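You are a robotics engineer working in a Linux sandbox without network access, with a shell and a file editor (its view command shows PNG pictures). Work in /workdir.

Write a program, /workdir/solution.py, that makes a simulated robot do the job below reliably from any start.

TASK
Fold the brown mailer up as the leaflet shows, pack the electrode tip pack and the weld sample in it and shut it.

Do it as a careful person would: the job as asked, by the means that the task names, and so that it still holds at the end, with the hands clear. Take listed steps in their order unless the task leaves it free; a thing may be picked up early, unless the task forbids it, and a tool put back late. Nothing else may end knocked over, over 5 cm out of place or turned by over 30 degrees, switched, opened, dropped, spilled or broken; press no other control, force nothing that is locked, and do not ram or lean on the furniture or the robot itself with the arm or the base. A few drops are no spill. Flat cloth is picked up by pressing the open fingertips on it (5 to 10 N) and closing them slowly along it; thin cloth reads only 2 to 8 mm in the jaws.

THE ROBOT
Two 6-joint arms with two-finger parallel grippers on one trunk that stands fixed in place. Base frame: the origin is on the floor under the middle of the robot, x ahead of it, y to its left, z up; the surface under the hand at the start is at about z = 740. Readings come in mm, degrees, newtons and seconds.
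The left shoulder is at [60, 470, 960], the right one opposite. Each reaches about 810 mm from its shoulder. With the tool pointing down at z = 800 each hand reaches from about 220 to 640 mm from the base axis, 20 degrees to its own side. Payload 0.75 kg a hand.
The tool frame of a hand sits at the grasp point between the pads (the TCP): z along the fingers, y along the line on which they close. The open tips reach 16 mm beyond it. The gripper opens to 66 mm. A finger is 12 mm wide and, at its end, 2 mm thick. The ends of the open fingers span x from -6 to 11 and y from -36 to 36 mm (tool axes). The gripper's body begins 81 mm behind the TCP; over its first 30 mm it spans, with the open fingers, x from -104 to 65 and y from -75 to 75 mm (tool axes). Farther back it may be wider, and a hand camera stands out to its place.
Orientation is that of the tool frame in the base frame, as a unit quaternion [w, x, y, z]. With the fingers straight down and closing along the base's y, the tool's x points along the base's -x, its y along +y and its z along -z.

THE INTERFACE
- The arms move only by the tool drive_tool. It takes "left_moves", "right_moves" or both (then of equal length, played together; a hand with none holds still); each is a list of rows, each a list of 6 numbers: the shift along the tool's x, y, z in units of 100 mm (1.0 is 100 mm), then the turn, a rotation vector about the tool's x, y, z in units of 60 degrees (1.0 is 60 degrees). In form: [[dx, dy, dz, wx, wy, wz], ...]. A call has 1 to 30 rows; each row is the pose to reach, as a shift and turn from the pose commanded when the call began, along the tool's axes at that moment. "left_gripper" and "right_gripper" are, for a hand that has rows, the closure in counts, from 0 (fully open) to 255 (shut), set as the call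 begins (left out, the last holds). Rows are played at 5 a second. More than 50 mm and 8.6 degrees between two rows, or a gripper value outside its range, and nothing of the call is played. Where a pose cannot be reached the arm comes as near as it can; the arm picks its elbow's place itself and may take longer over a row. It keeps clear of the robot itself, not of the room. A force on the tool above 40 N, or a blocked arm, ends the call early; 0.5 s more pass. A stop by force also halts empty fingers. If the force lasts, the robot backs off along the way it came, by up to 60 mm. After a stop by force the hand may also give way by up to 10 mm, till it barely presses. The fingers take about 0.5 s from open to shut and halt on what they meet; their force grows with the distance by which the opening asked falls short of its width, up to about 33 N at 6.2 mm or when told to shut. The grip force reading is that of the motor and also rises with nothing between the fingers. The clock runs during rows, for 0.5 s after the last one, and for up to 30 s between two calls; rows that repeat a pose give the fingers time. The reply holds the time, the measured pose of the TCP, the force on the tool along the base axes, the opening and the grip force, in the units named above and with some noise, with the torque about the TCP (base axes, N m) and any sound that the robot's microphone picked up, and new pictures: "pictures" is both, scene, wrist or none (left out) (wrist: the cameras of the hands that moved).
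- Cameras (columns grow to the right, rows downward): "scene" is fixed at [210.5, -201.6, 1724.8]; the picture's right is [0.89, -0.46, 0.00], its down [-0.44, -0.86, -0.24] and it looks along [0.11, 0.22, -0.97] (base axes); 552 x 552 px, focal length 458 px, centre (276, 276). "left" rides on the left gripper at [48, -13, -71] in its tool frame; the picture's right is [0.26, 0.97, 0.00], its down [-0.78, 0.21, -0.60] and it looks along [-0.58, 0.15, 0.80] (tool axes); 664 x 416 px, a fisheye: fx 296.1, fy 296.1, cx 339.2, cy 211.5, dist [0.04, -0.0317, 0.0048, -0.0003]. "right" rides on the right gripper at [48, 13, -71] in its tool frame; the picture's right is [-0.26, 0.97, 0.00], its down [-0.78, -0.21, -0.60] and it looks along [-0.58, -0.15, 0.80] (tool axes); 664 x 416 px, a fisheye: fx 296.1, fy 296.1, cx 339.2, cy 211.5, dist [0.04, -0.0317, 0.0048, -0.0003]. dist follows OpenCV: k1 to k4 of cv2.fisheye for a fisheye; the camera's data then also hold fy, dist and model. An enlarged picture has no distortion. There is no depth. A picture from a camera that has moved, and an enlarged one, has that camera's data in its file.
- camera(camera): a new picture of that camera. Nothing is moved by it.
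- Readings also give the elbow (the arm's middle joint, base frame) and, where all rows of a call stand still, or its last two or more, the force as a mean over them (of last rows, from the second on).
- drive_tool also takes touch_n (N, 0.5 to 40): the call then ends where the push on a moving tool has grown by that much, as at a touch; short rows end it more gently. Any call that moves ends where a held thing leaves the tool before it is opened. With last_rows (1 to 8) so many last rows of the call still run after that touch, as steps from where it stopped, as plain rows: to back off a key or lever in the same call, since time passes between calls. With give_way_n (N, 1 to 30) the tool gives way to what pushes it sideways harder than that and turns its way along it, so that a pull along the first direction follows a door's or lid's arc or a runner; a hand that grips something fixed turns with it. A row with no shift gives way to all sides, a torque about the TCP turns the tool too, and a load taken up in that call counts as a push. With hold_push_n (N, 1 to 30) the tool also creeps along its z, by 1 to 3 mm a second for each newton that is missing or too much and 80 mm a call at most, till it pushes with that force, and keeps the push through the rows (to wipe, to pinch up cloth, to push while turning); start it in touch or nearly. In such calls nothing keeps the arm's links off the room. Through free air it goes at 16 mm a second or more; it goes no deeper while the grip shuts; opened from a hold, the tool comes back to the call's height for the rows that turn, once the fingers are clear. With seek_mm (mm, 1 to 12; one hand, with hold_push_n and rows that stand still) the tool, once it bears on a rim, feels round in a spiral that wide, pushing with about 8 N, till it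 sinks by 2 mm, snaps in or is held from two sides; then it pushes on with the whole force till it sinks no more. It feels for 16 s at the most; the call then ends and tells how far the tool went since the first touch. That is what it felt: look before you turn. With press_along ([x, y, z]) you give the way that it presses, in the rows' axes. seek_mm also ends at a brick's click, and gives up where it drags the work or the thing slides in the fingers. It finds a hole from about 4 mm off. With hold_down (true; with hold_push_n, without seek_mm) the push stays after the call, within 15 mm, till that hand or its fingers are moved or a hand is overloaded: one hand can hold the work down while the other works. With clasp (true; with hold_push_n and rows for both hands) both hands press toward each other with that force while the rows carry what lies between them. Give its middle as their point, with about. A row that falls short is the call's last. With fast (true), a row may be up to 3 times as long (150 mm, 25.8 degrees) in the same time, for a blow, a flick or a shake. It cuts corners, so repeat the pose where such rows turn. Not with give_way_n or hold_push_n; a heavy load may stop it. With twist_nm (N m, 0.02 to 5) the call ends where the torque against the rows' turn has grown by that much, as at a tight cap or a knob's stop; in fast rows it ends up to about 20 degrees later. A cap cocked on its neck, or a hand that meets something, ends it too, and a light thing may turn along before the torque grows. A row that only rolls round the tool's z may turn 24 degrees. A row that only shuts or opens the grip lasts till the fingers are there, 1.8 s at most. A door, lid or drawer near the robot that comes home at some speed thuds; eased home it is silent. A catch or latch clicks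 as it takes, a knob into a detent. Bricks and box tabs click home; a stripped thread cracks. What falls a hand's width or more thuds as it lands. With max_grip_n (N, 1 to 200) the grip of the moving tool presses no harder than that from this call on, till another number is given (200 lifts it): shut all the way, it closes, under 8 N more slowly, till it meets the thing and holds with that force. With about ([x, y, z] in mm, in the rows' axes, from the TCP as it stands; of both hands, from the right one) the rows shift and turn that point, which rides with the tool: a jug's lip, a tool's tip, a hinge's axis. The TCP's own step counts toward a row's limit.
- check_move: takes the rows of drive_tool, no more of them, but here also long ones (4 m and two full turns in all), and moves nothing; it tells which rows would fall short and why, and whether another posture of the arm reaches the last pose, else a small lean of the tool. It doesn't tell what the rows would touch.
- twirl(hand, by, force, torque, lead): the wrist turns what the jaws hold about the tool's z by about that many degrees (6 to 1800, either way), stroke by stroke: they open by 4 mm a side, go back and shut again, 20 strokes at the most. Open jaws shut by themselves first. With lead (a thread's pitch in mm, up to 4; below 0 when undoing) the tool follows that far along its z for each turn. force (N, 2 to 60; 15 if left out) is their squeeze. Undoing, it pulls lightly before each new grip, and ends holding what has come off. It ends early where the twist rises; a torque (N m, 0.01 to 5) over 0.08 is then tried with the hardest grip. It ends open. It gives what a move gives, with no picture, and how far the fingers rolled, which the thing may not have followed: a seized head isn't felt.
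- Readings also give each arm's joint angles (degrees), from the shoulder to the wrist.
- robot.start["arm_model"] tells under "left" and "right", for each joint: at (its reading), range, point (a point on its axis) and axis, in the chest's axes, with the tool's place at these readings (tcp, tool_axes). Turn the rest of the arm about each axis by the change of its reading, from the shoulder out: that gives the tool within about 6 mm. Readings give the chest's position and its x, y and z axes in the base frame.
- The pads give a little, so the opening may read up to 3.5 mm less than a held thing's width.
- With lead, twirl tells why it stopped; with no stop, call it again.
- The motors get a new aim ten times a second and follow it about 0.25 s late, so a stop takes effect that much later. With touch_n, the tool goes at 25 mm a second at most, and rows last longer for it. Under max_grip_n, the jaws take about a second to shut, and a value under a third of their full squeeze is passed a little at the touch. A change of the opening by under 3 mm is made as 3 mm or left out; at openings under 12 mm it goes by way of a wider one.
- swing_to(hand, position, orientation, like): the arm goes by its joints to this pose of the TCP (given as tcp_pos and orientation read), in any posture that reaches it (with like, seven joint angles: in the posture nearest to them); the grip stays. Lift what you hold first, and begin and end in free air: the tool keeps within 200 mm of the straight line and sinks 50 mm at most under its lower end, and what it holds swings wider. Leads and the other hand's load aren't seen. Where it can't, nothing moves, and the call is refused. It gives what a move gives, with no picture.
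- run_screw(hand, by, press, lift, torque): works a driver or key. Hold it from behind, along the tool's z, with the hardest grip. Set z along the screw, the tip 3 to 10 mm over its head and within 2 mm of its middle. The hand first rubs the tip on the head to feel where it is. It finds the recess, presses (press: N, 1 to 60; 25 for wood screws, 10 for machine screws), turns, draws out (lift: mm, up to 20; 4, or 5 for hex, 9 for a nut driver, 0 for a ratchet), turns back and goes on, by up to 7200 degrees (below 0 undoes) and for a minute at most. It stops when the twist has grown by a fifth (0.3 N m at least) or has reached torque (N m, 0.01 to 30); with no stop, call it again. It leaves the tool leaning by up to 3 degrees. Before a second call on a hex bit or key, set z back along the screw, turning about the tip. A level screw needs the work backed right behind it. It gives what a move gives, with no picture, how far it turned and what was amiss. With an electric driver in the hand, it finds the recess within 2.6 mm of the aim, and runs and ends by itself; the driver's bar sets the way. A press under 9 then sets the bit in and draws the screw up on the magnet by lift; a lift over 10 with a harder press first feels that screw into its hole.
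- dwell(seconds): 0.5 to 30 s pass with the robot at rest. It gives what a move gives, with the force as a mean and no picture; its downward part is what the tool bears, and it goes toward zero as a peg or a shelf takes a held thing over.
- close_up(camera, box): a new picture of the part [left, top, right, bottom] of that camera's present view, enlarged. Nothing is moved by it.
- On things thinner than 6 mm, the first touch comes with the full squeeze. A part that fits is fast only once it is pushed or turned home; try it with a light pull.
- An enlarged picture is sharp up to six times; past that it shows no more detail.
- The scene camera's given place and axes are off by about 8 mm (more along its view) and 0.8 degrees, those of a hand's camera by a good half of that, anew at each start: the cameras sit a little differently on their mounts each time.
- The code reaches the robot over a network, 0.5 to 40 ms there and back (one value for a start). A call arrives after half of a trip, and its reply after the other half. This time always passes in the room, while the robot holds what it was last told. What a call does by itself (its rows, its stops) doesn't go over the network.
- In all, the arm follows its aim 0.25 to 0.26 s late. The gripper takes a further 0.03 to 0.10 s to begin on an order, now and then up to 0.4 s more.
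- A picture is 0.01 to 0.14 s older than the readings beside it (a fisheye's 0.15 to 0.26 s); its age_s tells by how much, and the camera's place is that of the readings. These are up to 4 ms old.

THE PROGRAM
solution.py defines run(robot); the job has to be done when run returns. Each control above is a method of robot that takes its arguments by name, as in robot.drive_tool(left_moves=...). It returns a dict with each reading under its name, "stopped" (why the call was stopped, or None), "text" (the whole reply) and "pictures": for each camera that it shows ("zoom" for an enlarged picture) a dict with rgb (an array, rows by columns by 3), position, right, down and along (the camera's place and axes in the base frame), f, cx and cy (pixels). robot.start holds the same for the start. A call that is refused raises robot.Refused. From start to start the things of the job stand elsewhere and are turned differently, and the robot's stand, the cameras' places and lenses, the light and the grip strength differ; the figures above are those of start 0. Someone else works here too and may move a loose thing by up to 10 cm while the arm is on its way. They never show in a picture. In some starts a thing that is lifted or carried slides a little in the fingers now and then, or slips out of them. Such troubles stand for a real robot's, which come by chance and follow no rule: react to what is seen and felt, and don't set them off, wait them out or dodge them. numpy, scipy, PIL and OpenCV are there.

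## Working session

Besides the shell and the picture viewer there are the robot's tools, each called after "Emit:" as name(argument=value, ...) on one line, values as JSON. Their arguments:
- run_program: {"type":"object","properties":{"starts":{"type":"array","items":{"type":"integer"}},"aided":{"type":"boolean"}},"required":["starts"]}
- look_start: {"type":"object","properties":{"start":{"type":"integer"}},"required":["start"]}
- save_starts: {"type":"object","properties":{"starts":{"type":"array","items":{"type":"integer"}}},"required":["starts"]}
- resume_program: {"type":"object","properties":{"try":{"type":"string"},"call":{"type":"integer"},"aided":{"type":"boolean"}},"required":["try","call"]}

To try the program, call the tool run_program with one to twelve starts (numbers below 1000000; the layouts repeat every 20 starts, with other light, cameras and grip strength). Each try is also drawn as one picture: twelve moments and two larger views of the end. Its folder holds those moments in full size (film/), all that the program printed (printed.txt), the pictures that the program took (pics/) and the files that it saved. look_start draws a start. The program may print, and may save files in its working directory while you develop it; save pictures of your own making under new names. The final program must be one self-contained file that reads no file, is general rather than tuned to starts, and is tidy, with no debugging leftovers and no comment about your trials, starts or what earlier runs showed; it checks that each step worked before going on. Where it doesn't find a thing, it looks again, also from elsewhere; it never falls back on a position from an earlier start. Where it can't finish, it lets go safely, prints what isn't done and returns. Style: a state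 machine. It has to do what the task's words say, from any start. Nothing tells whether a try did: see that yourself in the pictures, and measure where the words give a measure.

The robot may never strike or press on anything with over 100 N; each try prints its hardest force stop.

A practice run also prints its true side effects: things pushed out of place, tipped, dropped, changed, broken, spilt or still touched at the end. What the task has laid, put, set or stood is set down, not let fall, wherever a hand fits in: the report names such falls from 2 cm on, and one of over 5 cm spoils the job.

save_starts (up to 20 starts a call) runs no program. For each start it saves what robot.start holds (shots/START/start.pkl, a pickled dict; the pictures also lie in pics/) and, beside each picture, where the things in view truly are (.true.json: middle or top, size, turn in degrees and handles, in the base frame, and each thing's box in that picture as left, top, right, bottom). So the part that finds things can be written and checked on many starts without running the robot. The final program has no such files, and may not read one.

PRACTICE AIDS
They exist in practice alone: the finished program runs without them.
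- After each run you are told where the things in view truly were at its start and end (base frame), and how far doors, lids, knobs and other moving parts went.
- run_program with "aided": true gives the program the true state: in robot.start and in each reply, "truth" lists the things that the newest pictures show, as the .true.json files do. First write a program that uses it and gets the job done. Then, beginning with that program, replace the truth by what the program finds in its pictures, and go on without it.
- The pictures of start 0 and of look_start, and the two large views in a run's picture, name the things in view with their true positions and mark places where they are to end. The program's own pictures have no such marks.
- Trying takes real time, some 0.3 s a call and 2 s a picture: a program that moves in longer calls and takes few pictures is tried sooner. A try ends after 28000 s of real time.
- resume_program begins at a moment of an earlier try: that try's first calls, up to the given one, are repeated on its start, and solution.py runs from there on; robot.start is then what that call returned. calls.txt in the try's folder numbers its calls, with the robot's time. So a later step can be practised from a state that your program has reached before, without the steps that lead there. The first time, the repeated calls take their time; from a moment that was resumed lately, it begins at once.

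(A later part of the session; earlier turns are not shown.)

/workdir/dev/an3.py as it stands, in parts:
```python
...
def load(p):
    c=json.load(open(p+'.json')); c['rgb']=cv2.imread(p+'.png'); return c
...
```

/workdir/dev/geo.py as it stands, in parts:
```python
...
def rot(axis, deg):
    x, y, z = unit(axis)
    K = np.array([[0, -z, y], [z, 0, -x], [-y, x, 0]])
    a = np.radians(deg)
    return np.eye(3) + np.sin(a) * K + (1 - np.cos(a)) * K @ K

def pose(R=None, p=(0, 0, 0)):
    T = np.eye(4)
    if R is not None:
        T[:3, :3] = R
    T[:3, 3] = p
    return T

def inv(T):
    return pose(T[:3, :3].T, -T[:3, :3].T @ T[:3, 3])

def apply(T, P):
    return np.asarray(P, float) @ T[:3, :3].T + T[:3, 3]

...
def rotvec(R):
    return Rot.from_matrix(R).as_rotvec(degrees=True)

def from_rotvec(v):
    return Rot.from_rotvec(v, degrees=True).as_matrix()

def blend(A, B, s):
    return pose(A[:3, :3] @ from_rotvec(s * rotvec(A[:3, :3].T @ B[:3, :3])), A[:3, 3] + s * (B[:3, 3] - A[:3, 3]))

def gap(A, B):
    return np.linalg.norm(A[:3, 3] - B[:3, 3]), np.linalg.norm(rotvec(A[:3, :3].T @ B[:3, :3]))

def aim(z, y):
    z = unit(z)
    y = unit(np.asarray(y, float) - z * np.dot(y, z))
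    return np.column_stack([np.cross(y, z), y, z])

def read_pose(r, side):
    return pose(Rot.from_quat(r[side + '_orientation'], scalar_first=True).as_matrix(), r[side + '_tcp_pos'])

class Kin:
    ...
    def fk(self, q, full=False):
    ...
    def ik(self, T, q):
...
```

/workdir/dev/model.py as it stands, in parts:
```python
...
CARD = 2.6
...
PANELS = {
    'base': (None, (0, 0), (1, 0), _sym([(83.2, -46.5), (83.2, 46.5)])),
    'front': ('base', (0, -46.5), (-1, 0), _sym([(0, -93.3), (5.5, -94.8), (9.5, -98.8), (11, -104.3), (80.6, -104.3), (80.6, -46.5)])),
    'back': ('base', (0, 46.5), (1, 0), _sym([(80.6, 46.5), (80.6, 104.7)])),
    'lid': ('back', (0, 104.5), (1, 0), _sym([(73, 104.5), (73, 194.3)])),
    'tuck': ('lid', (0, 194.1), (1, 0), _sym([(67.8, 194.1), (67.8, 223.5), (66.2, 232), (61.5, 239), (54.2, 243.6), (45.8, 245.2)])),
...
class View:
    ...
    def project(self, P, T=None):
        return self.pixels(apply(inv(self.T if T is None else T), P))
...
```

Emit:
run_program(starts=[7])

```text
start 7: the program ran to its end; ended at 76 s after 38 calls; force stops 0; side effects: none; picture: runs/005_start7/film.png
truly, at the start (base frame, mm): brown mailer middle [368.0, -54.0, 741.0], turned -72.0 degrees; electrode tip pack middle [318.0, -338.0, 748.0], turned 52.0 degrees; brown mailer inside top [372.0, -53.0, 743.0], turned -72.0 degrees; weld sample middle [415.0, 208.0, 748.0], turned -59.0 degrees; brown mailer left back ear middle [407.0, 64.0, 741.0], turned to 0.0 degrees (shut 90.0, open 0.0); brown mailer right outer wall middle [403.0, -161.0, 741.0], turned to -0.0 degrees (shut 90.0, open 0.0); brown mailer right wall top middle [413.0, -192.0, 741.0], turned to -0.0 degrees (shut 90.0, open 0.0); brown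 mailer right front ear middle [329.0, -172.0, 741.0], turned to -0.0 degrees (shut 90.0, open 0.0); brown mailer left inner wall middle [313.0, 114.0, 741.0], turned to -0.0 degrees (shut 90.0, open 0.0); brown mailer left wall top middle [323.0, 84.0, 741.0], turned to -0.0 degrees (shut 90.0, open 0.0); brown mailer right inner wall middle [423.0, -221.0, 741.0], turned to -0.0 degrees (shut 90.0, open 0.0); brown mailer left outer wall middle [333.0, 53.0, 741.0], turned to -0.0 degrees (shut 90.0, open 0.0); brown mailer left lid wing middle [480.0, 81.0, 741.0], turned to 0.0 degrees (shut 90.0, open 0.0); brown mailer right back ear middle [469.0, -126.0, 741.0], turned to 0.0 degrees (shut 90.0, open 0.0); brown mailer front wall middle [296.0, -77.0, 741.0], turned to 0.0 degrees (shut 90.0, open 0.0); brown mailer back wall middle [440.0, -30.0, 741.0], turned to -0.0 degrees (shut 90.0, open 0.0)
truly, at the end (base frame, mm): brown mailer middle [405.0, -36.0, 741.0], turned -72.0 degrees; electrode tip pack middle [318.0, -338.0, 748.0], turned 52.0 degrees; brown mailer inside top [408.0, -35.0, 743.0], turned -72.0 degrees; weld sample middle [428.0, 220.0, 748.0], turned -48.0 degrees; brown mailer left lid wing middle [518.0, 98.0, 742.0], turned to -0.2 degrees (shut 90.0, open 0.0); brown mailer left back ear middle [444.0, 82.0, 742.0], turned to 0.1 degrees (shut 90.0, open 0.0); brown mailer lid middle [547.0, 9.0, 742.0], turned to -0.1 degrees (shut 90.0, open 0.0); brown mailer tuck flap middle [614.0, 31.0, 742.0], turned to 0.1 degrees (shut 90.0, open 0.0); brown mailer back wall middle [477.0, -13.0, 742.0], turned to 0.2 degrees (shut 90.0, open 0.0); brown mailer left outer wall middle [370.0, 71.0, 742.0], turned to 0.0 degrees (shut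 90.0, open 0.0); brown mailer left wall top middle [360.0, 102.0, 742.0], turned to 0.2 degrees (shut 90.0, open 0.0); brown mailer left inner wall middle [351.0, 132.0, 742.0], turned to 0.1 degrees (shut 90.0, open 0.0); brown mailer right lid wing middle [575.0, -79.0, 742.0], turned to 0.1 degrees (shut 90.0, open 0.0); brown mailer right back ear middle [506.0, -109.0, 742.0], turned to 0.0 degrees (shut 90.0, open 0.0); brown mailer left front ear middle [304.0, 36.0, 742.0], turned to 0.2 degrees (shut 90.0, open 0.0); brown mailer right inner wall middle [458.0, -204.0, 742.0], turned to 0.0 degrees (shut 90.0, open 0.0)
truly, parts that move: brown mailer left back ear turns from 90 (shut) to 0 (open) degrees: 0 at the start, -0.1 to 0.1 on the way, 0.1 at the end; brown mailer right outer wall turns from 90 (shut) to 0 (open) degrees: -0 at the start, -0 to -0 on the way, 0 at the end; brown mailer right wall top turns from 90 (shut) to 0 (open) degrees: -0 at the start, -0 to -0 on the way, 0 at the end; brown mailer right front ear turns from 90 (shut) to 0 (open) degrees: -0 at the start, -0 to -0 on the way, 0 at the end; brown mailer left inner wall turns from 90 (shut) to 0 (open) degrees: -0 at the start, -0 to 0.1 on the way, 0.1 at the end; brown mailer left wall top turns from 90 (shut) to 0 (open) degrees: -0 at the start, -0 to 0.2 on the way, 0.2 at the end; brown mailer right inner wall turns from 90 (shut) to 0 (open) degrees: -0 at the start, -0 to -0 on the way, 0 at the end; brown mailer left outer wall turns from 90 (shut) to 0 (open) degrees: -0 at the start, -0 to 0.4 on the way, 0 at the end
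```

View /workdir/runs/005_start7/film.png

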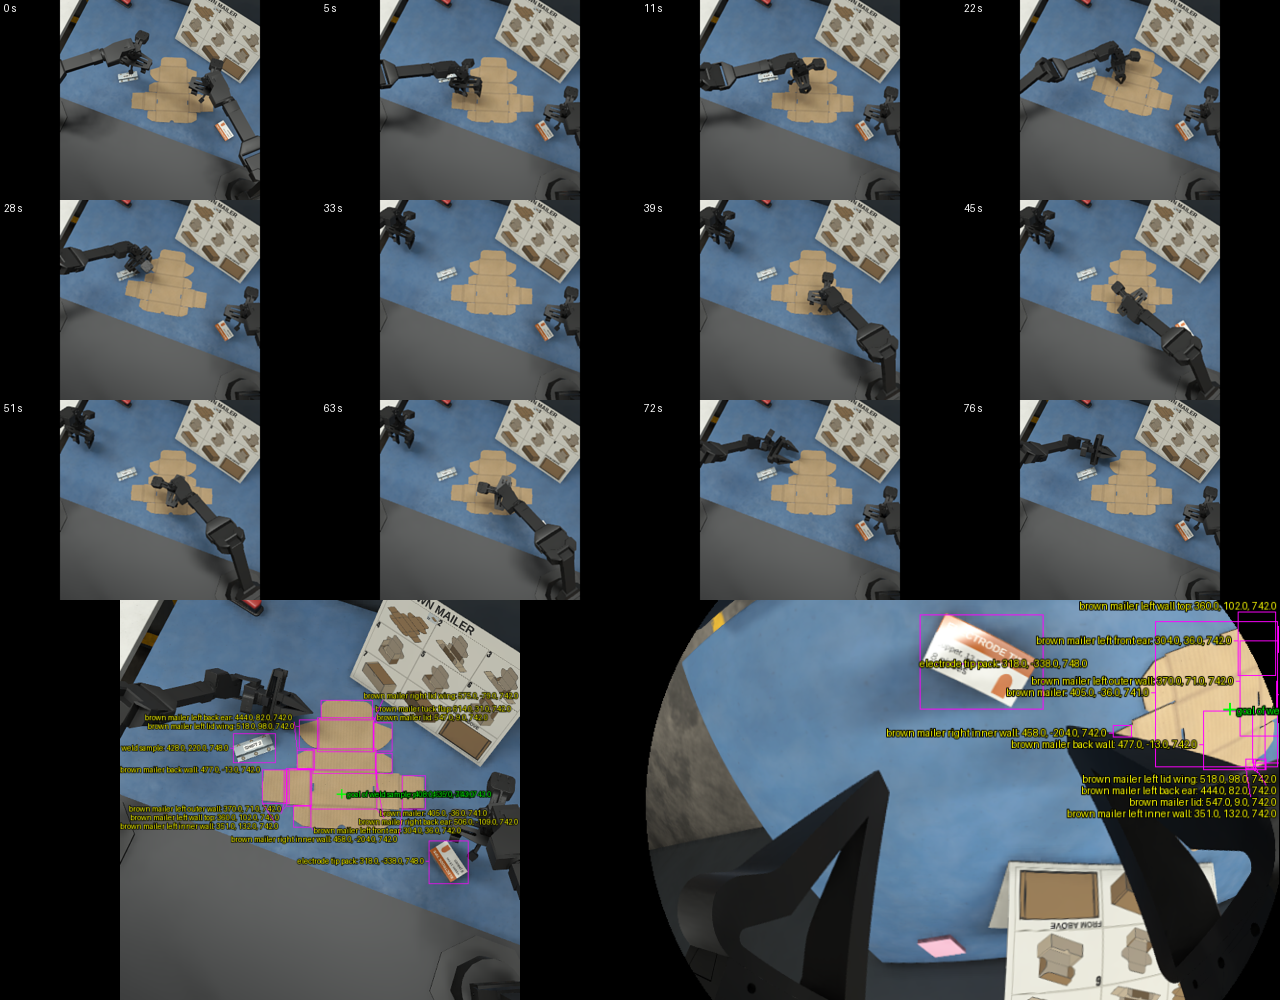

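```bash
cd /workdir/dev; cat ../runs/005_start7/printed.txt; cat > an1.py <<'E'
from geo import *
import pickle,sys
np.set_printoptions(precision=0,suppress=True,linewidth=200)
st=pickle.load(open('../shots/7/start.pkl','rb'))
L=pickle.load(open('../runs/005_start7/log.pkl','rb'))
for i,e in enumerate(L):
    r=e['r']; h='left' if i<17 or i>31 else 'right'
    print(i,r['time'],h,e['cmd'][h][:3,3],np.array(gap(e['cmd'][h],read_pose(r,h))),np.array(r[h+'_joint angles']),r['stopped'])
E
python3 an1.py
```

```text
0 1.7 left [330. 350. 950.] [8. 2.] [ 24.  -6.   0. 120.   0.  68.  24.] None
1 3.1 left [330. 350. 950.] [8. 2.] [ 24.  -6.   0. 120.   0.  68.  24.] None
2 5.4 left [343.  37. 868.] [10.  1.] [47. 31.  0. 88. 32. 54. 41.] None
3 7.0 left [327.  -4. 865.] [12.  1.] [62. 31.  0. 88. -5. 40. 89.] None
4 9.6 left [341.  95. 816.] [36. 46.] [ 56.  25.   0. 115.  20.   3. -11.] None
5 11.4 left [330.  18. 873.] [66. 46.] [48. 46.  0. 56. 18. 73. -6.] None
6 15.1 left [354. -34. 872.] [91. 45.] [ 49.  52.   0.  45.  11.  67. 113.] None
7 17.1 left [376.  -8. 810.] [46. 46.] [48. 66.  0. 30. 15. 86. 69.] None
8 18.0 left [330. -43. 856.] [104.  31.] [49. 71.  0. 16. 13. 92. 84.] None
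9 20.7 left [406.  55. 824.] [64. 30.] [ 33.  51.   0.  72.  41.  61. -29.] None
10 22.1 left [406. -27. 839.] [117.  41.] [ 38.  70.   0.  30.  24.  87. -20.] None
11 23.3 left [364. -55. 847.] [141.  34.] [41. 71.  0. 26. 21. 88.  4.] None
12 24.0 left [357. -71. 837.] [148.  17.] [41. 71.  0. 26. 22. 88.  5.] None
13 25.3 left [304. -17. 847.] [158.  18.] [38. 47.  0. 76. 28. 65. -7.] None
14 28.2 left [394.  62. 835.] [149.  18.] [ 31.  46.   0.  78.  19.  49. -94.] None
15 31.0 left [406.   7. 831.] [155.  15.] [ 30.  59.   0.  52.  28.  69. -19.] None
16 33.3 left [330. 350. 950.] [216.  19.] [-2. 34.  0. 88.  7. 75. -9.] None
17 35.7 right [318. -19. 864.] [8. 1.] [57. 31.  0. 86. 10. 51. 44.] None
18 37.2 right [330. -91. 821.] [17.  2.] [ 53.  24.   0. 116.  18.  15.  58.] None
19 39.0 right [362. -96. 823.] [7. 1.] [50. 31.  0. 93.  5. 50. 35.] None
20 42.5 right [ 360. -117.  869.] [17.  2.] [ 53.  17.   0. 114. -20.  23. -48.] None
21 44.9 right [355. -71. 817.] [9. 1.] [ 61.  36.   0.  88. -24.  55.  15.] None
22 47.1 right [ 365. -174.  821.] [15.  2.] [  34.   20.    0.  130.   98.   21. -125.] None
23 49.3 right [ 376. -138.  863.] [7. 1.] [ 54.  26.   0.  95. -20.  58. -28.] None
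24 50.7 right [381. -58. 821.] [9. 1.] [ 52.  42.   0.  74.   1.  64. -37.] None
25 52.2 right [ 393. -116.  863.] [22.  2.] [ 47.  35.   0.  81.  -1.  66. -67.] None
26 55.6 right [335. -32. 840.] [8. 1.] [59. 40.  0. 74. -4. 66. 49.] None
27 57.5 right [ 377. -163.  849.] [18.  2.] [ 31.  28.   0. 103.  39.  55. -28.] None
28 59.6 right [326. -52. 814.] [9. 1.] [58. 38.  0. 83. -3. 58. 69.] None
29 63.0 right [394. -94. 868.] [22.  3.] [ 52.  31.   0.  88. -12.  53. -36.] None
30 66.1 right [ 403. -161.  844.] [19.  3.] [40. 28.  0. 98.  5. 48. 37.] None
31 67.9 right [ 330. -350.  950.] [12.  1.] [ 24.  -6.   0. 120.   0.  66.  24.] None
32 71.8 left [400.   0. 950.] [185.  17.] [  19.   60.    0.   74.  106.   84. -122.] None
33 73.4 left [400.   0. 950.] [185.  17.] [  19.   60.    0.   74.  106.   85. -122.] None
34 75.6 left [400.   0. 950.] [184.  54.] [  19.   60.    0.   74.  106.   85. -173.] None
```

```bash
cd /workdir/dev; python3 -c "
import pickle
L=pickle.load(open('../runs/005_start7/log.pkl','rb'))
for i in (4,7,8,34): print(i,[l for l in L[i]['r']['text'].split('\n') if not l.startswith(('left_','right_','chest','time'))])
"
cat > vis0.py <<'E'
from model import *
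import cv2
from scipy.optimize import least_squares
from scipy.ndimage import map_coordinates
def outline(step=2.5):
    s=8; img=np.zeros((400*s,440*s),np.uint8)
    for n,(_,_,_,poly) in PANELS.items():
        cv2.fillPoly(img,[np.round((np.array(poly)+[220,120])*s).astype(np.int32)],255)
    pts=[];nrm=[]
    for n,(_,_,_,poly) in PANELS.items():
        poly=np.array(poly,float)
        for a,b in zip(poly,np.roll(poly,-1,0)):
            L=np.linalg.norm(b-a)
            if L<3: continue
            m=np.array([(b-a)[1],-(b-a)[0]])/L
            if m@((a+b)/2-poly.mean(0))<0: m=-m
            k=max(1,int(L/step))
            for t in (np.arange(k)+.5)/k:
                p=a+t*(b-a)
                if all(img[tuple(np.round((p+m*d+[220,120])*s).astype(int)[::-1])]==0 for d in (1,3,5,7)): pts.append(p); nrm.append(m)
    return np.array(pts),np.array(nrm)
OP,ON=outline()
def chroma(rgb):
    f=cv2.GaussianBlur(rgb.astype('f4'),(0,0),.7)
    return f[...,0]-f[...,2], f.sum(-1)/3
def fit_flat(v,M,ranges=(40,25,15,8,5,3,3),draw=None):
    # returns camera pose
    rb,lum=chroma(v.rgb); T=v.T.copy()
    for R_ in ranges:
        C=apply(inv(M),T[:3,3])
        facing=((C[:2]-OP)*ON).sum(1)>0
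        P=apply(M,np.c_[OP,np.full(len(OP),CARD)]); P2=apply(M,np.c_[OP+ON*.5,np.full(len(OP),CARD)])
        tang=apply(M,np.c_[OP+ON[:,::-1]*[1,-1]*.5,np.full(len(OP),CARD)])
        u=v.project(P,T); t=v.project(tang,T)-u; t/=np.linalg.norm(t,axis=1)[:,None]; n=t[:,::-1]*[1,-1]; n*=np.sign(((v.project(P2,T)-u)*n).sum(1))[:,None]
        s=np.arange(-R_-6,R_+6.1,.5); S=u[:,None]+n[:,None]*s[None,:,None]
        prof=map_coordinates(rb,[S[...,1],S[...,0]],order=1,cval=0); L=map_coordinates(lum,[S[...,1],S[...,0]],order=1,cval=0)
        ch=prof/(L+8)
        ins=ch[:,4:-20]; outs=ch[:,22:-2]
        g=(prof[:,10:-14]-prof[:,14:-10])*(ins>.2)*(outs<-.15)
        j=g.argmax(1); ok=g.max(1)>8
        d=s[12:-12][j]
        tgt=(u+n*d[:,None])[ok]; n_=n[ok]; P_=P[ok]
        def mk(x): return T@pose(from_rotvec(x[:3]),x[3:])
        def res(x): return np.r_[((v.project(P_,mk(x))-tgt)*n_).sum(1),x*.02*R_]
        o=least_squares(res,np.zeros(6),loss='cauchy',f_scale=max(.7,R_/5)); T=mk(o.x)
    rr=res(o.x)[:-6]
    if draw is not None:
        im=v.rgb[...,::-1].copy()
        for p in v.project(P): cv2.circle(im,tuple(np.clip(np.round(p),-9999,9999).astype(int).tolist()),0,(0,0,255),-1)
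        for p in v.project(P,T): cv2.circle(im,tuple(np.clip(np.round(p),-9999,9999).astype(int).tolist()),0,(0,255,0),-1)
        draw.append(im)
    return T,ok.sum(),np.median(np.abs(rr))
E
cat > an4.py <<'E'
from vis0 import *
import pickle
np.set_printoptions(precision=1,suppress=True,linewidth=200)
L=pickle.load(open('../runs/005_start7/log.pkl','rb'))
ims=[]
for i in [2,3,4,5]+list(range(17,31)):
    h='left' if i<17 else 'right'
    M=pose(rot([0,0,1],-72),[405,-36,740] if i>16 else [368,-54,740])
    r=L[i]['r']; v=View(r['pictures'][h]); T,n,e=fit_flat(v,M,draw=ims)
    H=read_pose(r,h); Ht=T@inv(v.T)@H
    print(i,n,'%.2f'%e,'world dp',Ht[:3,3]-H[:3,3],'dr',rotvec(Ht[:3,:3]@H[:3,:3].T),' tool dp',(inv(H)@Ht)[:3,3],'dr',rotvec((inv(H)@Ht)[:3,:3]),np.array(r[h+'_joint angles'])[Kin.USED].round())
cv2.imwrite('../view/a.png',np.vstack([np.hstack(ims[k:k+2]) for k in (0,4,8)]))
E
python3 an4.py
```

```text
4 ["left hand out of reach, approached as far as the arm can: row 10 (row 10: the arm can't take that pose from this posture; short by 6.0 mm and 6.0 degrees)", "left joints allow a turn about the tool's z of: [170.0, -210.0]"]
7 ["left joints allow a turn about the tool's z of: [240.0, -100.0]"]
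8 ['left hand out of reach, approached as far as the arm can: row 2 (row 2: joint 2 at its end (1 is at the shoulder); short by 11.0 mm and 4.0 degrees)', "left joints allow a turn about the tool's z of: [250.0, -90.0]"]
34 ['left hand out of reach, approached as far as the arm can: row 8 (row 8: joint 6 at its end (1 is at the shoulder); short by 2.0 mm and 6.0 degrees)', "left joints allow a turn about the tool's z of: [0.0, -350.0]"]
2 456 0.01 world dp [-3.  -5.6  5.4] dr [-0.7 -3.9 -2.8]  tool dp [ 5.  -6.4 -1.9] dr [ 0.5 -2.3  4.2] [47. 31. 88. 32. 54. 41.]
3 383 0.09 world dp [ -7.8 -11.8   6.3] dr [-1.3 -1.8 -3.9]  tool dp [11.4 -9.6 -4.2] dr [2.2 0.2 3.8] [62. 31. 88. -5. 40. 89.]
4 363 0.05 world dp [-14.1  -9.1   6.1] dr [-0.3 -3.7 -3.7]  tool dp [ -0.6 -17.2  -4.8] dr [ 0.2 -2.2  4.7] [ 56.  25. 115.  20.   3. -11.]
5 325 0.02 world dp [-8.6 -5.   2.3] dr [-1.6 -3.6 -2.6]  tool dp [  1.7 -10.1   0.5] dr [-1.4 -2.6  3.7] [48. 46. 56. 18. 73. -6.]
17 451 0.03 world dp [-0.7 -0.1  0.1] dr [ 0.7 -1.1  2.8]  tool dp [ 0.7  0.  -0.1] dr [-0.6 -0.5 -3. ] [57. 31. 86. 10. 51. 44.]
18 331 0.47 world dp [-0.4  1.4 -1.6] dr [-0.3 -1.7  3. ]  tool dp [1.  0.3 1.9] dr [-0.5 -0.1 -3.4] [ 53.  24. 116.  18.  15.  58.]
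19 399 0.47 world dp [ 0.   1.4 -1.1] dr [ 0.6 -1.   2.8]  tool dp [-0.3  1.2  1.3] dr [-0.5 -0.8 -2.9] [50. 31. 93.  5. 50. 35.]
20 379 0.02 world dp [1.3 6.9 1.5] dr [-0.1 -0.3  2.8]  tool dp [-5.5 -4.4  1. ] dr [ 0.1 -1.  -2.6] [ 53.  17. 114. -20.  23. -48.]
21 342 0.03 world dp [1.5 2.7 0.6] dr [ 0.2 -0.   3.3]  tool dp [-3.2 -0.1 -0.3] dr [-0.3 -1.2 -3. ] [ 61.  36.  88. -24.  55.  15.]
22 380 0.44 world dp [ 3.3  2.1 -1.1] dr [-0.5 -1.9  2.7]  tool dp [-1.9 -2.2  2.8] dr [-0.2 -0.2 -3.4] [  34.   20.  130.   98.   21. -125.]
23 411 0.48 world dp [ 2.4  4.1 -0.6] dr [0.5 0.3 3.1]  tool dp [-4.1 -2.5  0.6] dr [ 0.2 -1.3 -2.9] [ 54.  26.  95. -20.  58. -28.]
24 349 0.16 world dp [ 1.4  3.2 -0.5] dr [ 0.8 -0.6  3.1]  tool dp [-3.2 -1.3  0.5] dr [ 0.5 -0.8 -3.1] [ 52.  42.  74.   1.  64. -37.]
25 404 0.02 world dp [ 2.6  5.2 -1. ] dr [ 0.9 -0.1  2.9]  tool dp [-3.7 -4.6  0.8] dr [ 0.6 -0.7 -2.9] [ 47.  35.  81.  -1.  66. -67.]
26 454 0.02 world dp [-0.4  0.7 -0.2] dr [ 0.7 -0.4  3.1]  tool dp [0.3 0.7 0.1] dr [-0.7 -0.6 -3. ] [59. 40. 74. -4. 66. 49.]
27 466 0.05 world dp [ 2.3  1.2 -3.2] dr [ 0.8 -2.   2.4]  tool dp [-2.4 -2.   2.7] dr [ 0.3 -0.6 -3.2] [ 31.  28. 103.  39.  55. -28.]
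28 321 0.02 world dp [-1.9  0.6 -0.2] dr [ 0.6 -0.5  3. ]  tool dp [2.  0.3 0.2] dr [-0.8 -0.4 -3. ] [58. 38. 83. -3. 58. 69.]
29 356 0.11 world dp [ 2.4  4.1 -0.2] dr [ 0.4 -0.3  3. ]  tool dp [-3.9 -2.6  0.8] dr [ 0.3 -1.  -2.9] [ 52.  31.  88. -12.  53. -36.]
30 287 0.13 world dp [ 0.7  0.3 -1.4] dr [ 0.3 -1.   3.1]  tool dp [-0.7  0.1  1.4] dr [-0.4 -0.6 -3.2] [40. 28. 98.  5. 48. 37.]
```

View /workdir/view/a.png

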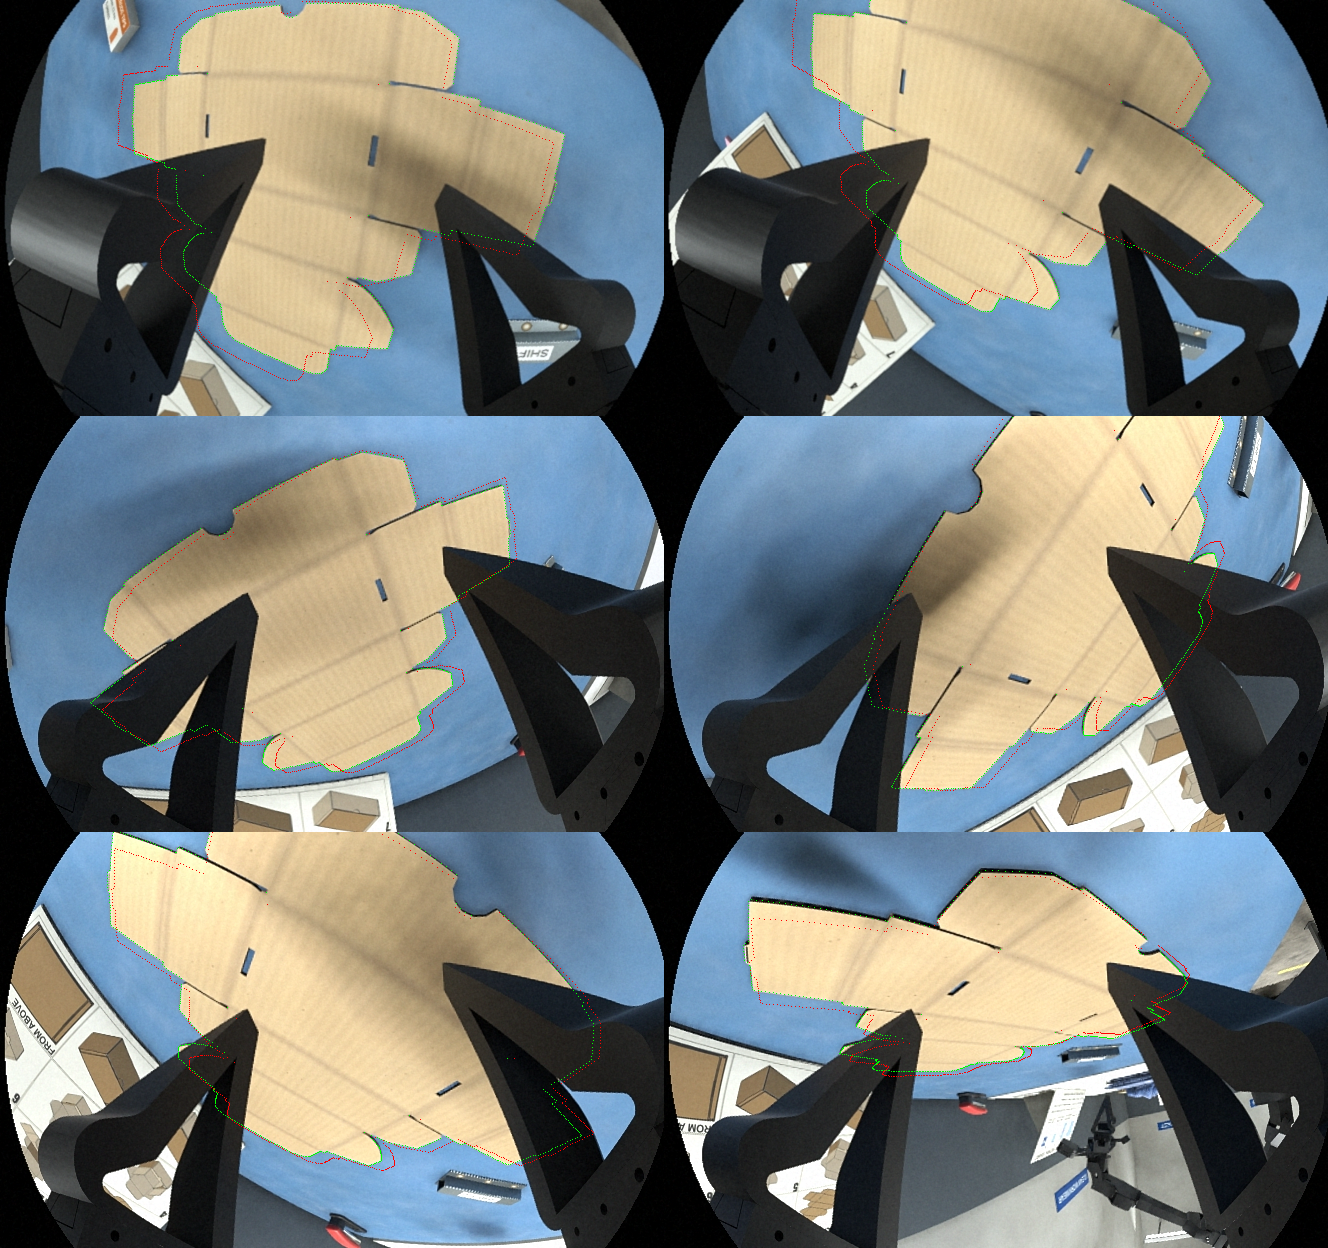

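```bash
cd /workdir/dev; python3 - <<'E'
s=open('vis0.py').read()
s=s.replace("d=s[12:-12][j]\n","""jj=np.clip(j,1,g.shape[1]-2); G=prof[:,10:-14]-prof[:,14:-10]; ar=np.arange(len(j)); a_,b_,c_=G[ar,jj-1],G[ar,jj],G[ar,jj+1]
        d=s[12:-12][j]+.5*np.clip(.5*(a_-c_)/(a_-2*b_+c_-1e-6),-.5,.5)
""")
open('vis0.py','w').write(s)
E
cat > an5.py <<'E'
from vis0 import *
import pickle
np.set_printoptions(precision=2,suppress=True,linewidth=200)
L=pickle.load(open('../runs/005_start7/log.pkl','rb'))
st=pickle.load(open('../shots/7/start.pkl','rb')); k=Kin(st,'right'); h='right'
D=[]
M=pose(rot([0,0,1],-72),[405,-36,740])
for i in range(17,31):
    r=L[i]['r']; v=View(r['pictures'][h]); T,n,e=fit_flat(v,M)
    H=read_pose(r,h); q,_=k.ik(H,np.array(r[h+'_joint angles'])[Kin.USED]); D.append((q,inv(H)@v.T,T))
mount=D[0][1]
def grav(q):
    T,pts,axs=k.fk(q,True)
    ms=[(1,.8,(pts[1]+pts[2])/2),(2,.6,(pts[2]+pts[4])/2),(4,.4,(pts[4]+pts[5])/2),(5,.7,apply(T,[-10,0,-95]))]
    return np.array([sum(m*9.81*np.cross(c-pts[j],[0,0,-1])@axs[j]/1000 for l,m,c in ms if l>=j) for j in range(6)])
for mode in (0,1,2):
    def res(x):
        out=[]
        W=pose(rot([0,0,1],x[12]),[x[13],x[14],x[15]])
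        for q,_,T in D:
            g=grav(q)
            dq=x[:6]+(mode==1)*x[16:22]*g+(mode==2)*x[16:22]*np.tanh(g/.05)
            P=W@k.fk(q+dq)@pose(from_rotvec(x[6:9]),x[9:12])@mount
            A=P@inv(mount);B=T@inv(mount)
            out+=list(A[:3,3]-B[:3,3])+list(3*rotvec(A[:3,:3]@B[:3,:3].T))
        return np.r_[out,x/np.r_[[3]*6,[.5]*3,[4]*3,.3,1,1,1,[2]*6]*.3]
    o=least_squares(res,np.zeros(22)); R=res(o.x)[:-22].reshape(-1,6)
    print(mode,o.x[:6],o.x[6:12],o.x[12:16],o.x[16:]); print(R.std(0))
    if mode==1: print(R)
E
python3 an5.py
```

```text
0 [ 0.47 -0.2  -0.05  0.   -0.37 -2.31] [-0.06 -0.31 -0.06 -0.53 -2.89  2.18] [ 0.2   0.51 -1.94 -0.5 ] [0. 0. 0. 0. 0. 0.]
[0.37 0.56 0.44 0.44 0.49 0.48]
1 [ 0.47  0.31 -0.31  0.02 -0.41 -2.33] [-0.04 -0.34 -0.06 -0.62 -2.93  3.01] [ 0.18  0.5  -1.97  0.87] [ 0.   -0.06  0.07  0.76 -0.01 -1.43]
[0.41 0.5  0.36 0.31 0.4  0.49]
[[-0.09  0.59 -0.94 -0.24 -0.48  0.2 ]
 [-0.18 -0.33 -0.02  0.52 -0.57 -0.94]
 [ 0.36 -0.68  0.04 -0.08 -0.12  0.43]
 [ 0.67 -1.06 -0.43 -0.29 -1.03  0.3 ]
 [-0.31 -0.24 -0.32  0.03  0.17 -0.79]
 [ 0.46 -0.06  0.14 -0.05  0.46 -0.7 ]
 [-0.08  0.29  0.14 -0.55  0.    0.03]
 [ 0.52  1.04  0.21  0.28  0.53  0.  ]
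 [-0.47  0.04  0.29 -0.51 -0.28  0.6 ]
 [-0.68 -0.01 -0.05  0.04 -0.25 -0.05]
 [-0.55  0.    0.28  0.05 -0.01  0.53]
 [ 0.36  0.01 -0.21 -0.42 -0.6   0.08]
 [-0.2   0.37  0.47 -0.17 -0.09  0.13]
 [ 0.15  0.21  0.32  0.35 -0.06 -0.63]]
2 [ 0.46 -0.24  0.08 -0.04 -0.42 -2.22] [-0.09 -0.36 -0.06 -0.68 -2.83  3.13] [ 0.27  0.62 -1.92  0.02] [-0.   -0.11  0.03  0.17  0.1  -0.05]
[0.4  0.52 0.4  0.33 0.37 0.44]
```

```bash
cd /workdir/dev; cat > rig.py <<'E'
from model import *

SIDES = {'left': 1, 'right': -1}
TIP = 16.0

class Trouble(Exception):
    """A step did not do what it should."""

class Arm:
    """One arm: its calibrated kinematics and the command that its soft joints follow."""
    def __init__(self, start, side):
        self.side, self.kin = side, Kin(start, side)
        self.offset = np.zeros(6)
        self.mount = np.eye(4)
        self.sag = np.array([0, 1.2, 0.42, 0, 0.1, 0])
        self.play = np.array([0.2, 1.12, 0.6, 0.35, 0.28, 0.35])
        self.lean = np.zeros(6)
        self.update(start)
        self.cmd, self.qc = self.read, self.q.copy()
        self.goal_q = self.q.copy()
    def update(self, r):
        self.read = read_pose(r, self.side)
        self.q, _ = self.kin.ik(self.read, np.array(r[self.side + '_joint angles'])[Kin.USED])
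        self.opening = r[self.side + '_opening']
        self.force = np.array(r.get(self.side + '_mean force', r[self.side + '_wrist_force']))
    @property
    def T(self):
        return self.kin.fk(self.q + self.offset)
    @property
    def goal(self):
        return self.kin.fk(self.goal_q + self.offset)
    def solve(self, T, seed=None):
        q, err = self.kin.ik(T, (self.goal_q if seed is None else seed) + self.offset)
        return q - self.offset, err
    def commands(self, qs):
        out, last, lean = [], self.q, self.lean
        at = self.goal_q
        for i, q in enumerate(qs):
            step = q - last
            lean = np.clip(lean + step / np.array([.06, .1, .1, .3, .3, .3]), -1, 1)
            out.append((q - self.sag + self.play * lean, lean))
            last = q
        return out

class Rig:
    def __init__(self, robot):
        self.robot = robot
        self.reply = robot.start
        self.arm = {h: Arm(robot.start, h) for h in SIDES}
        self.calls = 0
    def call(self, name, **args):
        r = getattr(self.robot, name)(**args)
        self.calls += 1
        if 'left_tcp_pos' in r:
            self.reply = r
            for a in self.arm.values():
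                a.update(r)
        return r
    def swing(self, h, q):
        a = self.arm[h]
        qc = np.asarray(q) - a.sag
        T = a.kin.fk(qc)
        self.call('swing_to', hand=h, position=T[:3, 3].tolist(), orientation=Rot.from_matrix(T[:3, :3]).as_quat(scalar_first=True).tolist(), like=np.insert(qc, 2, 0).tolist())
        a.cmd, a.qc, a.goal_q, a.lean = T, qc, np.array(q, float), np.zeros(6)
    def play(self, plans, grip=None, **options):
        """plans: for each hand a list of joint goals, one a row."""
        n = max(len(p) for p in plans.values())
        plans = {h: list(p) + [p[-1]] * (n - len(p)) for h, p in plans.items()}
        pictures = options.pop('pictures', 'none')
        for i in range(0, n, 30):
            args, sent = dict(options), {}
            for h, qs in plans.items():
                a = self.arm[h]
                sent[h] = a.commands(qs[i:i + 30])
                back = inv(a.cmd)
                rows = [back @ a.kin.fk(qc) for qc, _ in sent[h]]
                args[h + '_moves'] = [np.r_[D[:3, 3] / 100, rotvec(D[:3, :3]) / 60].tolist() for D in rows]
                if grip and h in grip:
                    args[h + '_gripper'] = int(np.clip(round(255 * (1 - grip[h] / 66)), 0, 255))
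            r = self.call('drive_tool', pictures=pictures if i + 30 >= n else 'none', **args)
            for h, qs in plans.items():
                a = self.arm[h]
                a.qc, a.lean = sent[h][-1]
                a.cmd, a.goal_q = a.kin.fk(a.qc), qs[i:i + 30][-1]
            if r['stopped'] or 'out of reach' in r['text']:
                raise Trouble('the move was cut short: ' + ' '.join(l for l in r['text'].split('\n') if 'stopped' in l or 'reach' in l))
        return r
    def route(self, ways, step=22.0, turn=5.0):
        """ways: for each hand equally many poses; gives the joint goals along straight lines between them."""
        ways = {h: [self.arm[h].goal] + (w if isinstance(w, list) else [w]) for h, w in ways.items()}
        plans = {h: [] for h in ways}
        for k in range(1, len(next(iter(ways.values())))):
            gaps = np.array([gap(w[k - 1], w[k]) for w in ways.values()])
            n = max(1, int(np.ceil((gaps / [step, turn]).max() - 1e-3)))
            for h, w in ways.items():
                a = self.arm[h]
                for i in range(1, n + 1):
                    last = plans[h][-1] if plans[h] else a.goal_q
                    q, err = a.solve(blend(w[k - 1], w[k], i / n), last)
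                    if err > 1 or np.abs(q - last).max() > 30:
                        raise Trouble(f'the {h} hand cannot reach {w[k][:3, 3].round()} (joints {q.round()}, short by {err:.0f})')
                    plans[h].append(q)
        return plans
    def move(self, step=22.0, turn=5.0, hold=0, grip=None, pictures='none', **ways):
        plans = self.route(ways, step, turn)
        return self.play({h: p + [p[-1]] * hold for h, p in plans.items()}, grip, pictures=pictures)
    def joints(self, hold=0, grip=None, pictures='none', **goals):
        """Goes straight in joint space."""
        n = 1
        while True:
            plans = {h: [self.arm[h].goal_q + (np.asarray(q) - self.arm[h].goal_q) * i / n for i in range(n + 1)] for h, q in goals.items()}
            worst = 0
            for h, p in plans.items():
                Ts = [self.arm[h].kin.fk(q) for q in p]
                worst = max([worst, np.abs(p[1] - p[0]).max() / 10] + [max(np.array(gap(A, B)) / [26, 5.5]) for A, B in zip(Ts, Ts[1:])])
            if worst <= 1:
                break
            n = max(n + 1, int(n * worst))
        return self.play({h: p[1:] + [p[-1]] * hold for h, p in plans.items()}, grip, pictures=pictures)
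    def settle(self, *hands, tol=1.0, tries=3):
        """Brings free hands to their goals, learning how far the joints trail their commands."""
        for _ in range(tries):
            off = [h for h in hands if gap(self.arm[h].T, self.arm[h].goal)[0] > tol]
            if not off:
                break
            for h in off:
                a = self.arm[h]
                e = a.q - a.goal_q
                full = np.abs(a.lean) > .9
                a.sag = a.sag + np.clip(e, -.6, .6) * full * .6
                a.play = np.clip(a.play - np.clip(e, -.6, .6) * a.lean * full * .25, .1, 2)
            self.play({h: [self.arm[h].goal_q] * 2 for h in off})
    def view(self, camera, box=None):
        r = self.call('camera', camera=camera) if box is None else self.call('close_up', camera=camera, box=[int(b) for b in box])
        self.truth = r.get('truth')
        return View(r['pictures'][camera if box is None else 'zoom'])

def hand_pose(tip, heading, pitch, roll=0):
    """The tool pose with the fingertips' middle at tip, pointing along heading and pitch degrees down; at roll 0 the fingers close level with the camera below."""
    R = rot([0, 0, 1], heading) @ rot([0, 1, 0], pitch - 90) @ aim([0, 0, -1], [0, 1, 0]) @ rot([0, 0, 1], roll)
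    return pose(R, np.asarray(tip, float) - TIP * R[:, 2])

def best_joints(arm, T, near=None):
    """The posture for a pose that keeps the wrist away from its limits and its singular line."""
    found = []
    base = np.array([50, 30, 90, 0, 60, 0.])
    for q4, q5, q6 in ((0, 60, 0), (0, 60, 120), (0, 60, -120), (80, 40, 0), (-80, 40, 0), (80, 40, -130), (-80, 40, 130), (80, 40, 130), (-80, 40, -130), (0, -40, 0), (80, -40, 0), (-80, -40, 0)):
        q, err = arm.solve(T, np.r_[base[:3], q4, q5, q6])
        if err < .5 and q[2] > 5:
            found.append(q)
    if not found:
        raise Trouble(f'the {arm.side} hand cannot reach {T[:3, 3].round()}')
    near = arm.goal_q if near is None else near
    return min(found, key=lambda q: np.abs(q - near)[3:].sum() * .3 + max(0, abs(q[3]) - 100) + 3 * max(0, abs(q[5]) - 140) + 40 * (q[4] < 0))
E
cat > exp.py <<'E'
from rig import *
from vis0 import *
import pickle,os
np.set_printoptions(precision=1,suppress=True,linewidth=200)
def save(g,name):
    rb=g.robot; g.robot=None; rp=g.reply; g.reply={k:v for k,v in rp.items() if k!='pictures'}
    pickle.dump(g,open(f'{name}.pkl','wb')); g.robot=rb; g.reply=rp; print('SAVED',name,'call',g.calls)
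def load(robot,run,name):
    import glob
    g=pickle.load(open(glob.glob(f'/workdir/runs/{run:03d}_*/{name}.pkl')[0],'rb')); g.robot=robot; g.pics=[]; return g
def mailer_truth(tr):
    m=[t for t in tr if t['name']=='brown mailer'][0]
    return pose(rot([0,0,1],m['yaw']),[m['centre'][0],m['centre'][1],740])
def show(g,tr,tag=''):
    s=tag
    for t in sorted(tr or [],key=lambda t:t['name']):
        n=t['name'].replace('brown mailer','').replace('left','L').replace('right','R').replace(' ','')
        if 'now' in t and abs(t['now'])>1: s+=f" {n}={t['now']:.0f}"
        if n=='': s+=f" M={t['centre']},{t['yaw']},{t['tilt']}"
    print(s)
def snap(g,tag,box=None,cam='scene'):
    v=g.view(cam,box); show(g,g.truth,f'[{g.calls}] {tag}')
    im=(255*(v.rgb[...,::-1]/255.)**.75).astype(np.uint8); im=cv2.resize(im,(int(im.shape[1]*400/im.shape[0]),400),interpolation=cv2.INTER_AREA)
    cv2.putText(im,tag,(5,18),0,.6,(0,255,255),2); g.pics.append(im); sheet(g)
def sheet(g):
    rows=[[]]
    for im in g.pics:
        if sum(i.shape[1] for i in rows[-1])+im.shape[1]>1700: rows.append([])
        rows[-1].append(im)
    rows=[np.hstack(r) for r in rows]; W=max(r.shape[1] for r in rows)
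    cv2.imwrite('/workdir/view/a.png',np.vstack([np.pad(r,((0,0),(0,W-r.shape[1]),(0,0))) for r in rows]))
def tip(g,h,M=None):
    p=apply(g.arm[h].T,[0,0,TIP]); return p if M is None else apply(inv(M),p)
def calibrate(g,M):
    home={h:best_joints(g.arm[h],hand_pose([330,k*330,930],0,90)) for h,k in SIDES.items()}
    for h in SIDES: g.swing(h,home[h])
    for h,k in SIDES.items():
        a=g.arm[h]; D=[]
        for (x,y,z,hd,pi,ro) in [(0,40,110,0,90,0),(30,60,80,-80,60,20),(0,30,70,-20,65,70),(10,50,100,-90,70,-100),(20,100,80,-120,65,-60)]:
            T=hand_pose(M[:3,3]+[x,k*y,z],k*hd,pi,k*ro)
            r=g.joints(**{h:best_joints(a,T)},hold=1,pictures='wrist')
            v=View(r['pictures'][h]); C,n,e=fit_flat(v,M); D.append((a.q.copy(),inv(a.read)@v.T,C)); print(h,n,round(e,2),a.q,a.T[:3,3]-a.goal[:3,3])
        mount=D[0][1]
        def res(x):
            out=[]
            for q,_,C in D:
                A=a.kin.fk(q+x[:6])@pose(from_rotvec(x[6:9]),x[9:12]); B=C@inv(mount)
                out+=list(A[:3,3]-B[:3,3])+list(3*rotvec(A[:3,:3]@B[:3,:3].T))
            return np.r_[out,x/np.r_[[3]*6,[.4]*3,[3]*3]*.5]
        o=least_squares(res,np.zeros(12)); print(h,o.x,res(o.x)[:-12].std())
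        a.offset=o.x[:6]; a.mount=pose(from_rotvec(o.x[6:9]),o.x[9:12])@mount
        g.joints(**{h:home[h]})
E
cat > ../solution.py <<'E'
import sys; sys.path.insert(0,'/workdir/dev')
from exp import *
def run(robot):
    g=Rig(robot); g.pics=[]
    M=mailer_truth(robot.start['truth']); g.M=M
    calibrate(g,M); save(g,'cal')
    B=[160,200,460,500]
    W=lambda x,y,z: apply(M,[x,y,z])
    R=g.arm['right']; L=g.arm['left']
    g.joints(right=best_joints(R,hand_pose(W(30,0,60),90,60,0)),left=best_joints(L,hand_pose(W(-215,25,90),-93,60,90)),grip={'right':0,'left':66})
    g.move(right=hand_pose(W(30,0,10),90,60,0)); print(tip(g,'right',M)); g.settle('right'); print(tip(g,'right',M))
    for z in (3,-3,-9,-15):
        g.move(right=hand_pose(W(30,0,z),90,60,0),hold=2); print(z,tip(g,'right',M),R.force)
    save(g,'held')
    def low(x,y,z,pitch=60):
        T=hand_pose(W(x,y,z),-93,pitch,90); s=np.sign(T[2,1]); T[:3,3]+=T[:3,1]*s*33; return T
    def lt():
        T=L.T; s=np.sign(T[2,1]); return apply(inv(M),apply(T,[0,-s*33,TIP]))
    g.move(left=low(-215,25,10)); g.settle('left'); print(lt())
    for x,z in ((-215,3),(-215,-2),(-208,-2),(-203,-2),(-198,-2),(-193,-2)):
        g.move(left=low(x,25,z),step=4,hold=1); print(x,z,lt(),L.force,tip(g,'right',M))
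    snap(g,'push',B); snap(g,'push',cam='left')
    for x,z in ((-192,6),(-189,14),(-183,24),(-172,36),(-155,46)):
        g.move(left=low(x,25,z),step=4,hold=1); print(x,z,lt(),L.force)
        snap(g,f'{x} {z}',B)
    save(g,'end')
E
```

```text
(no output)
```

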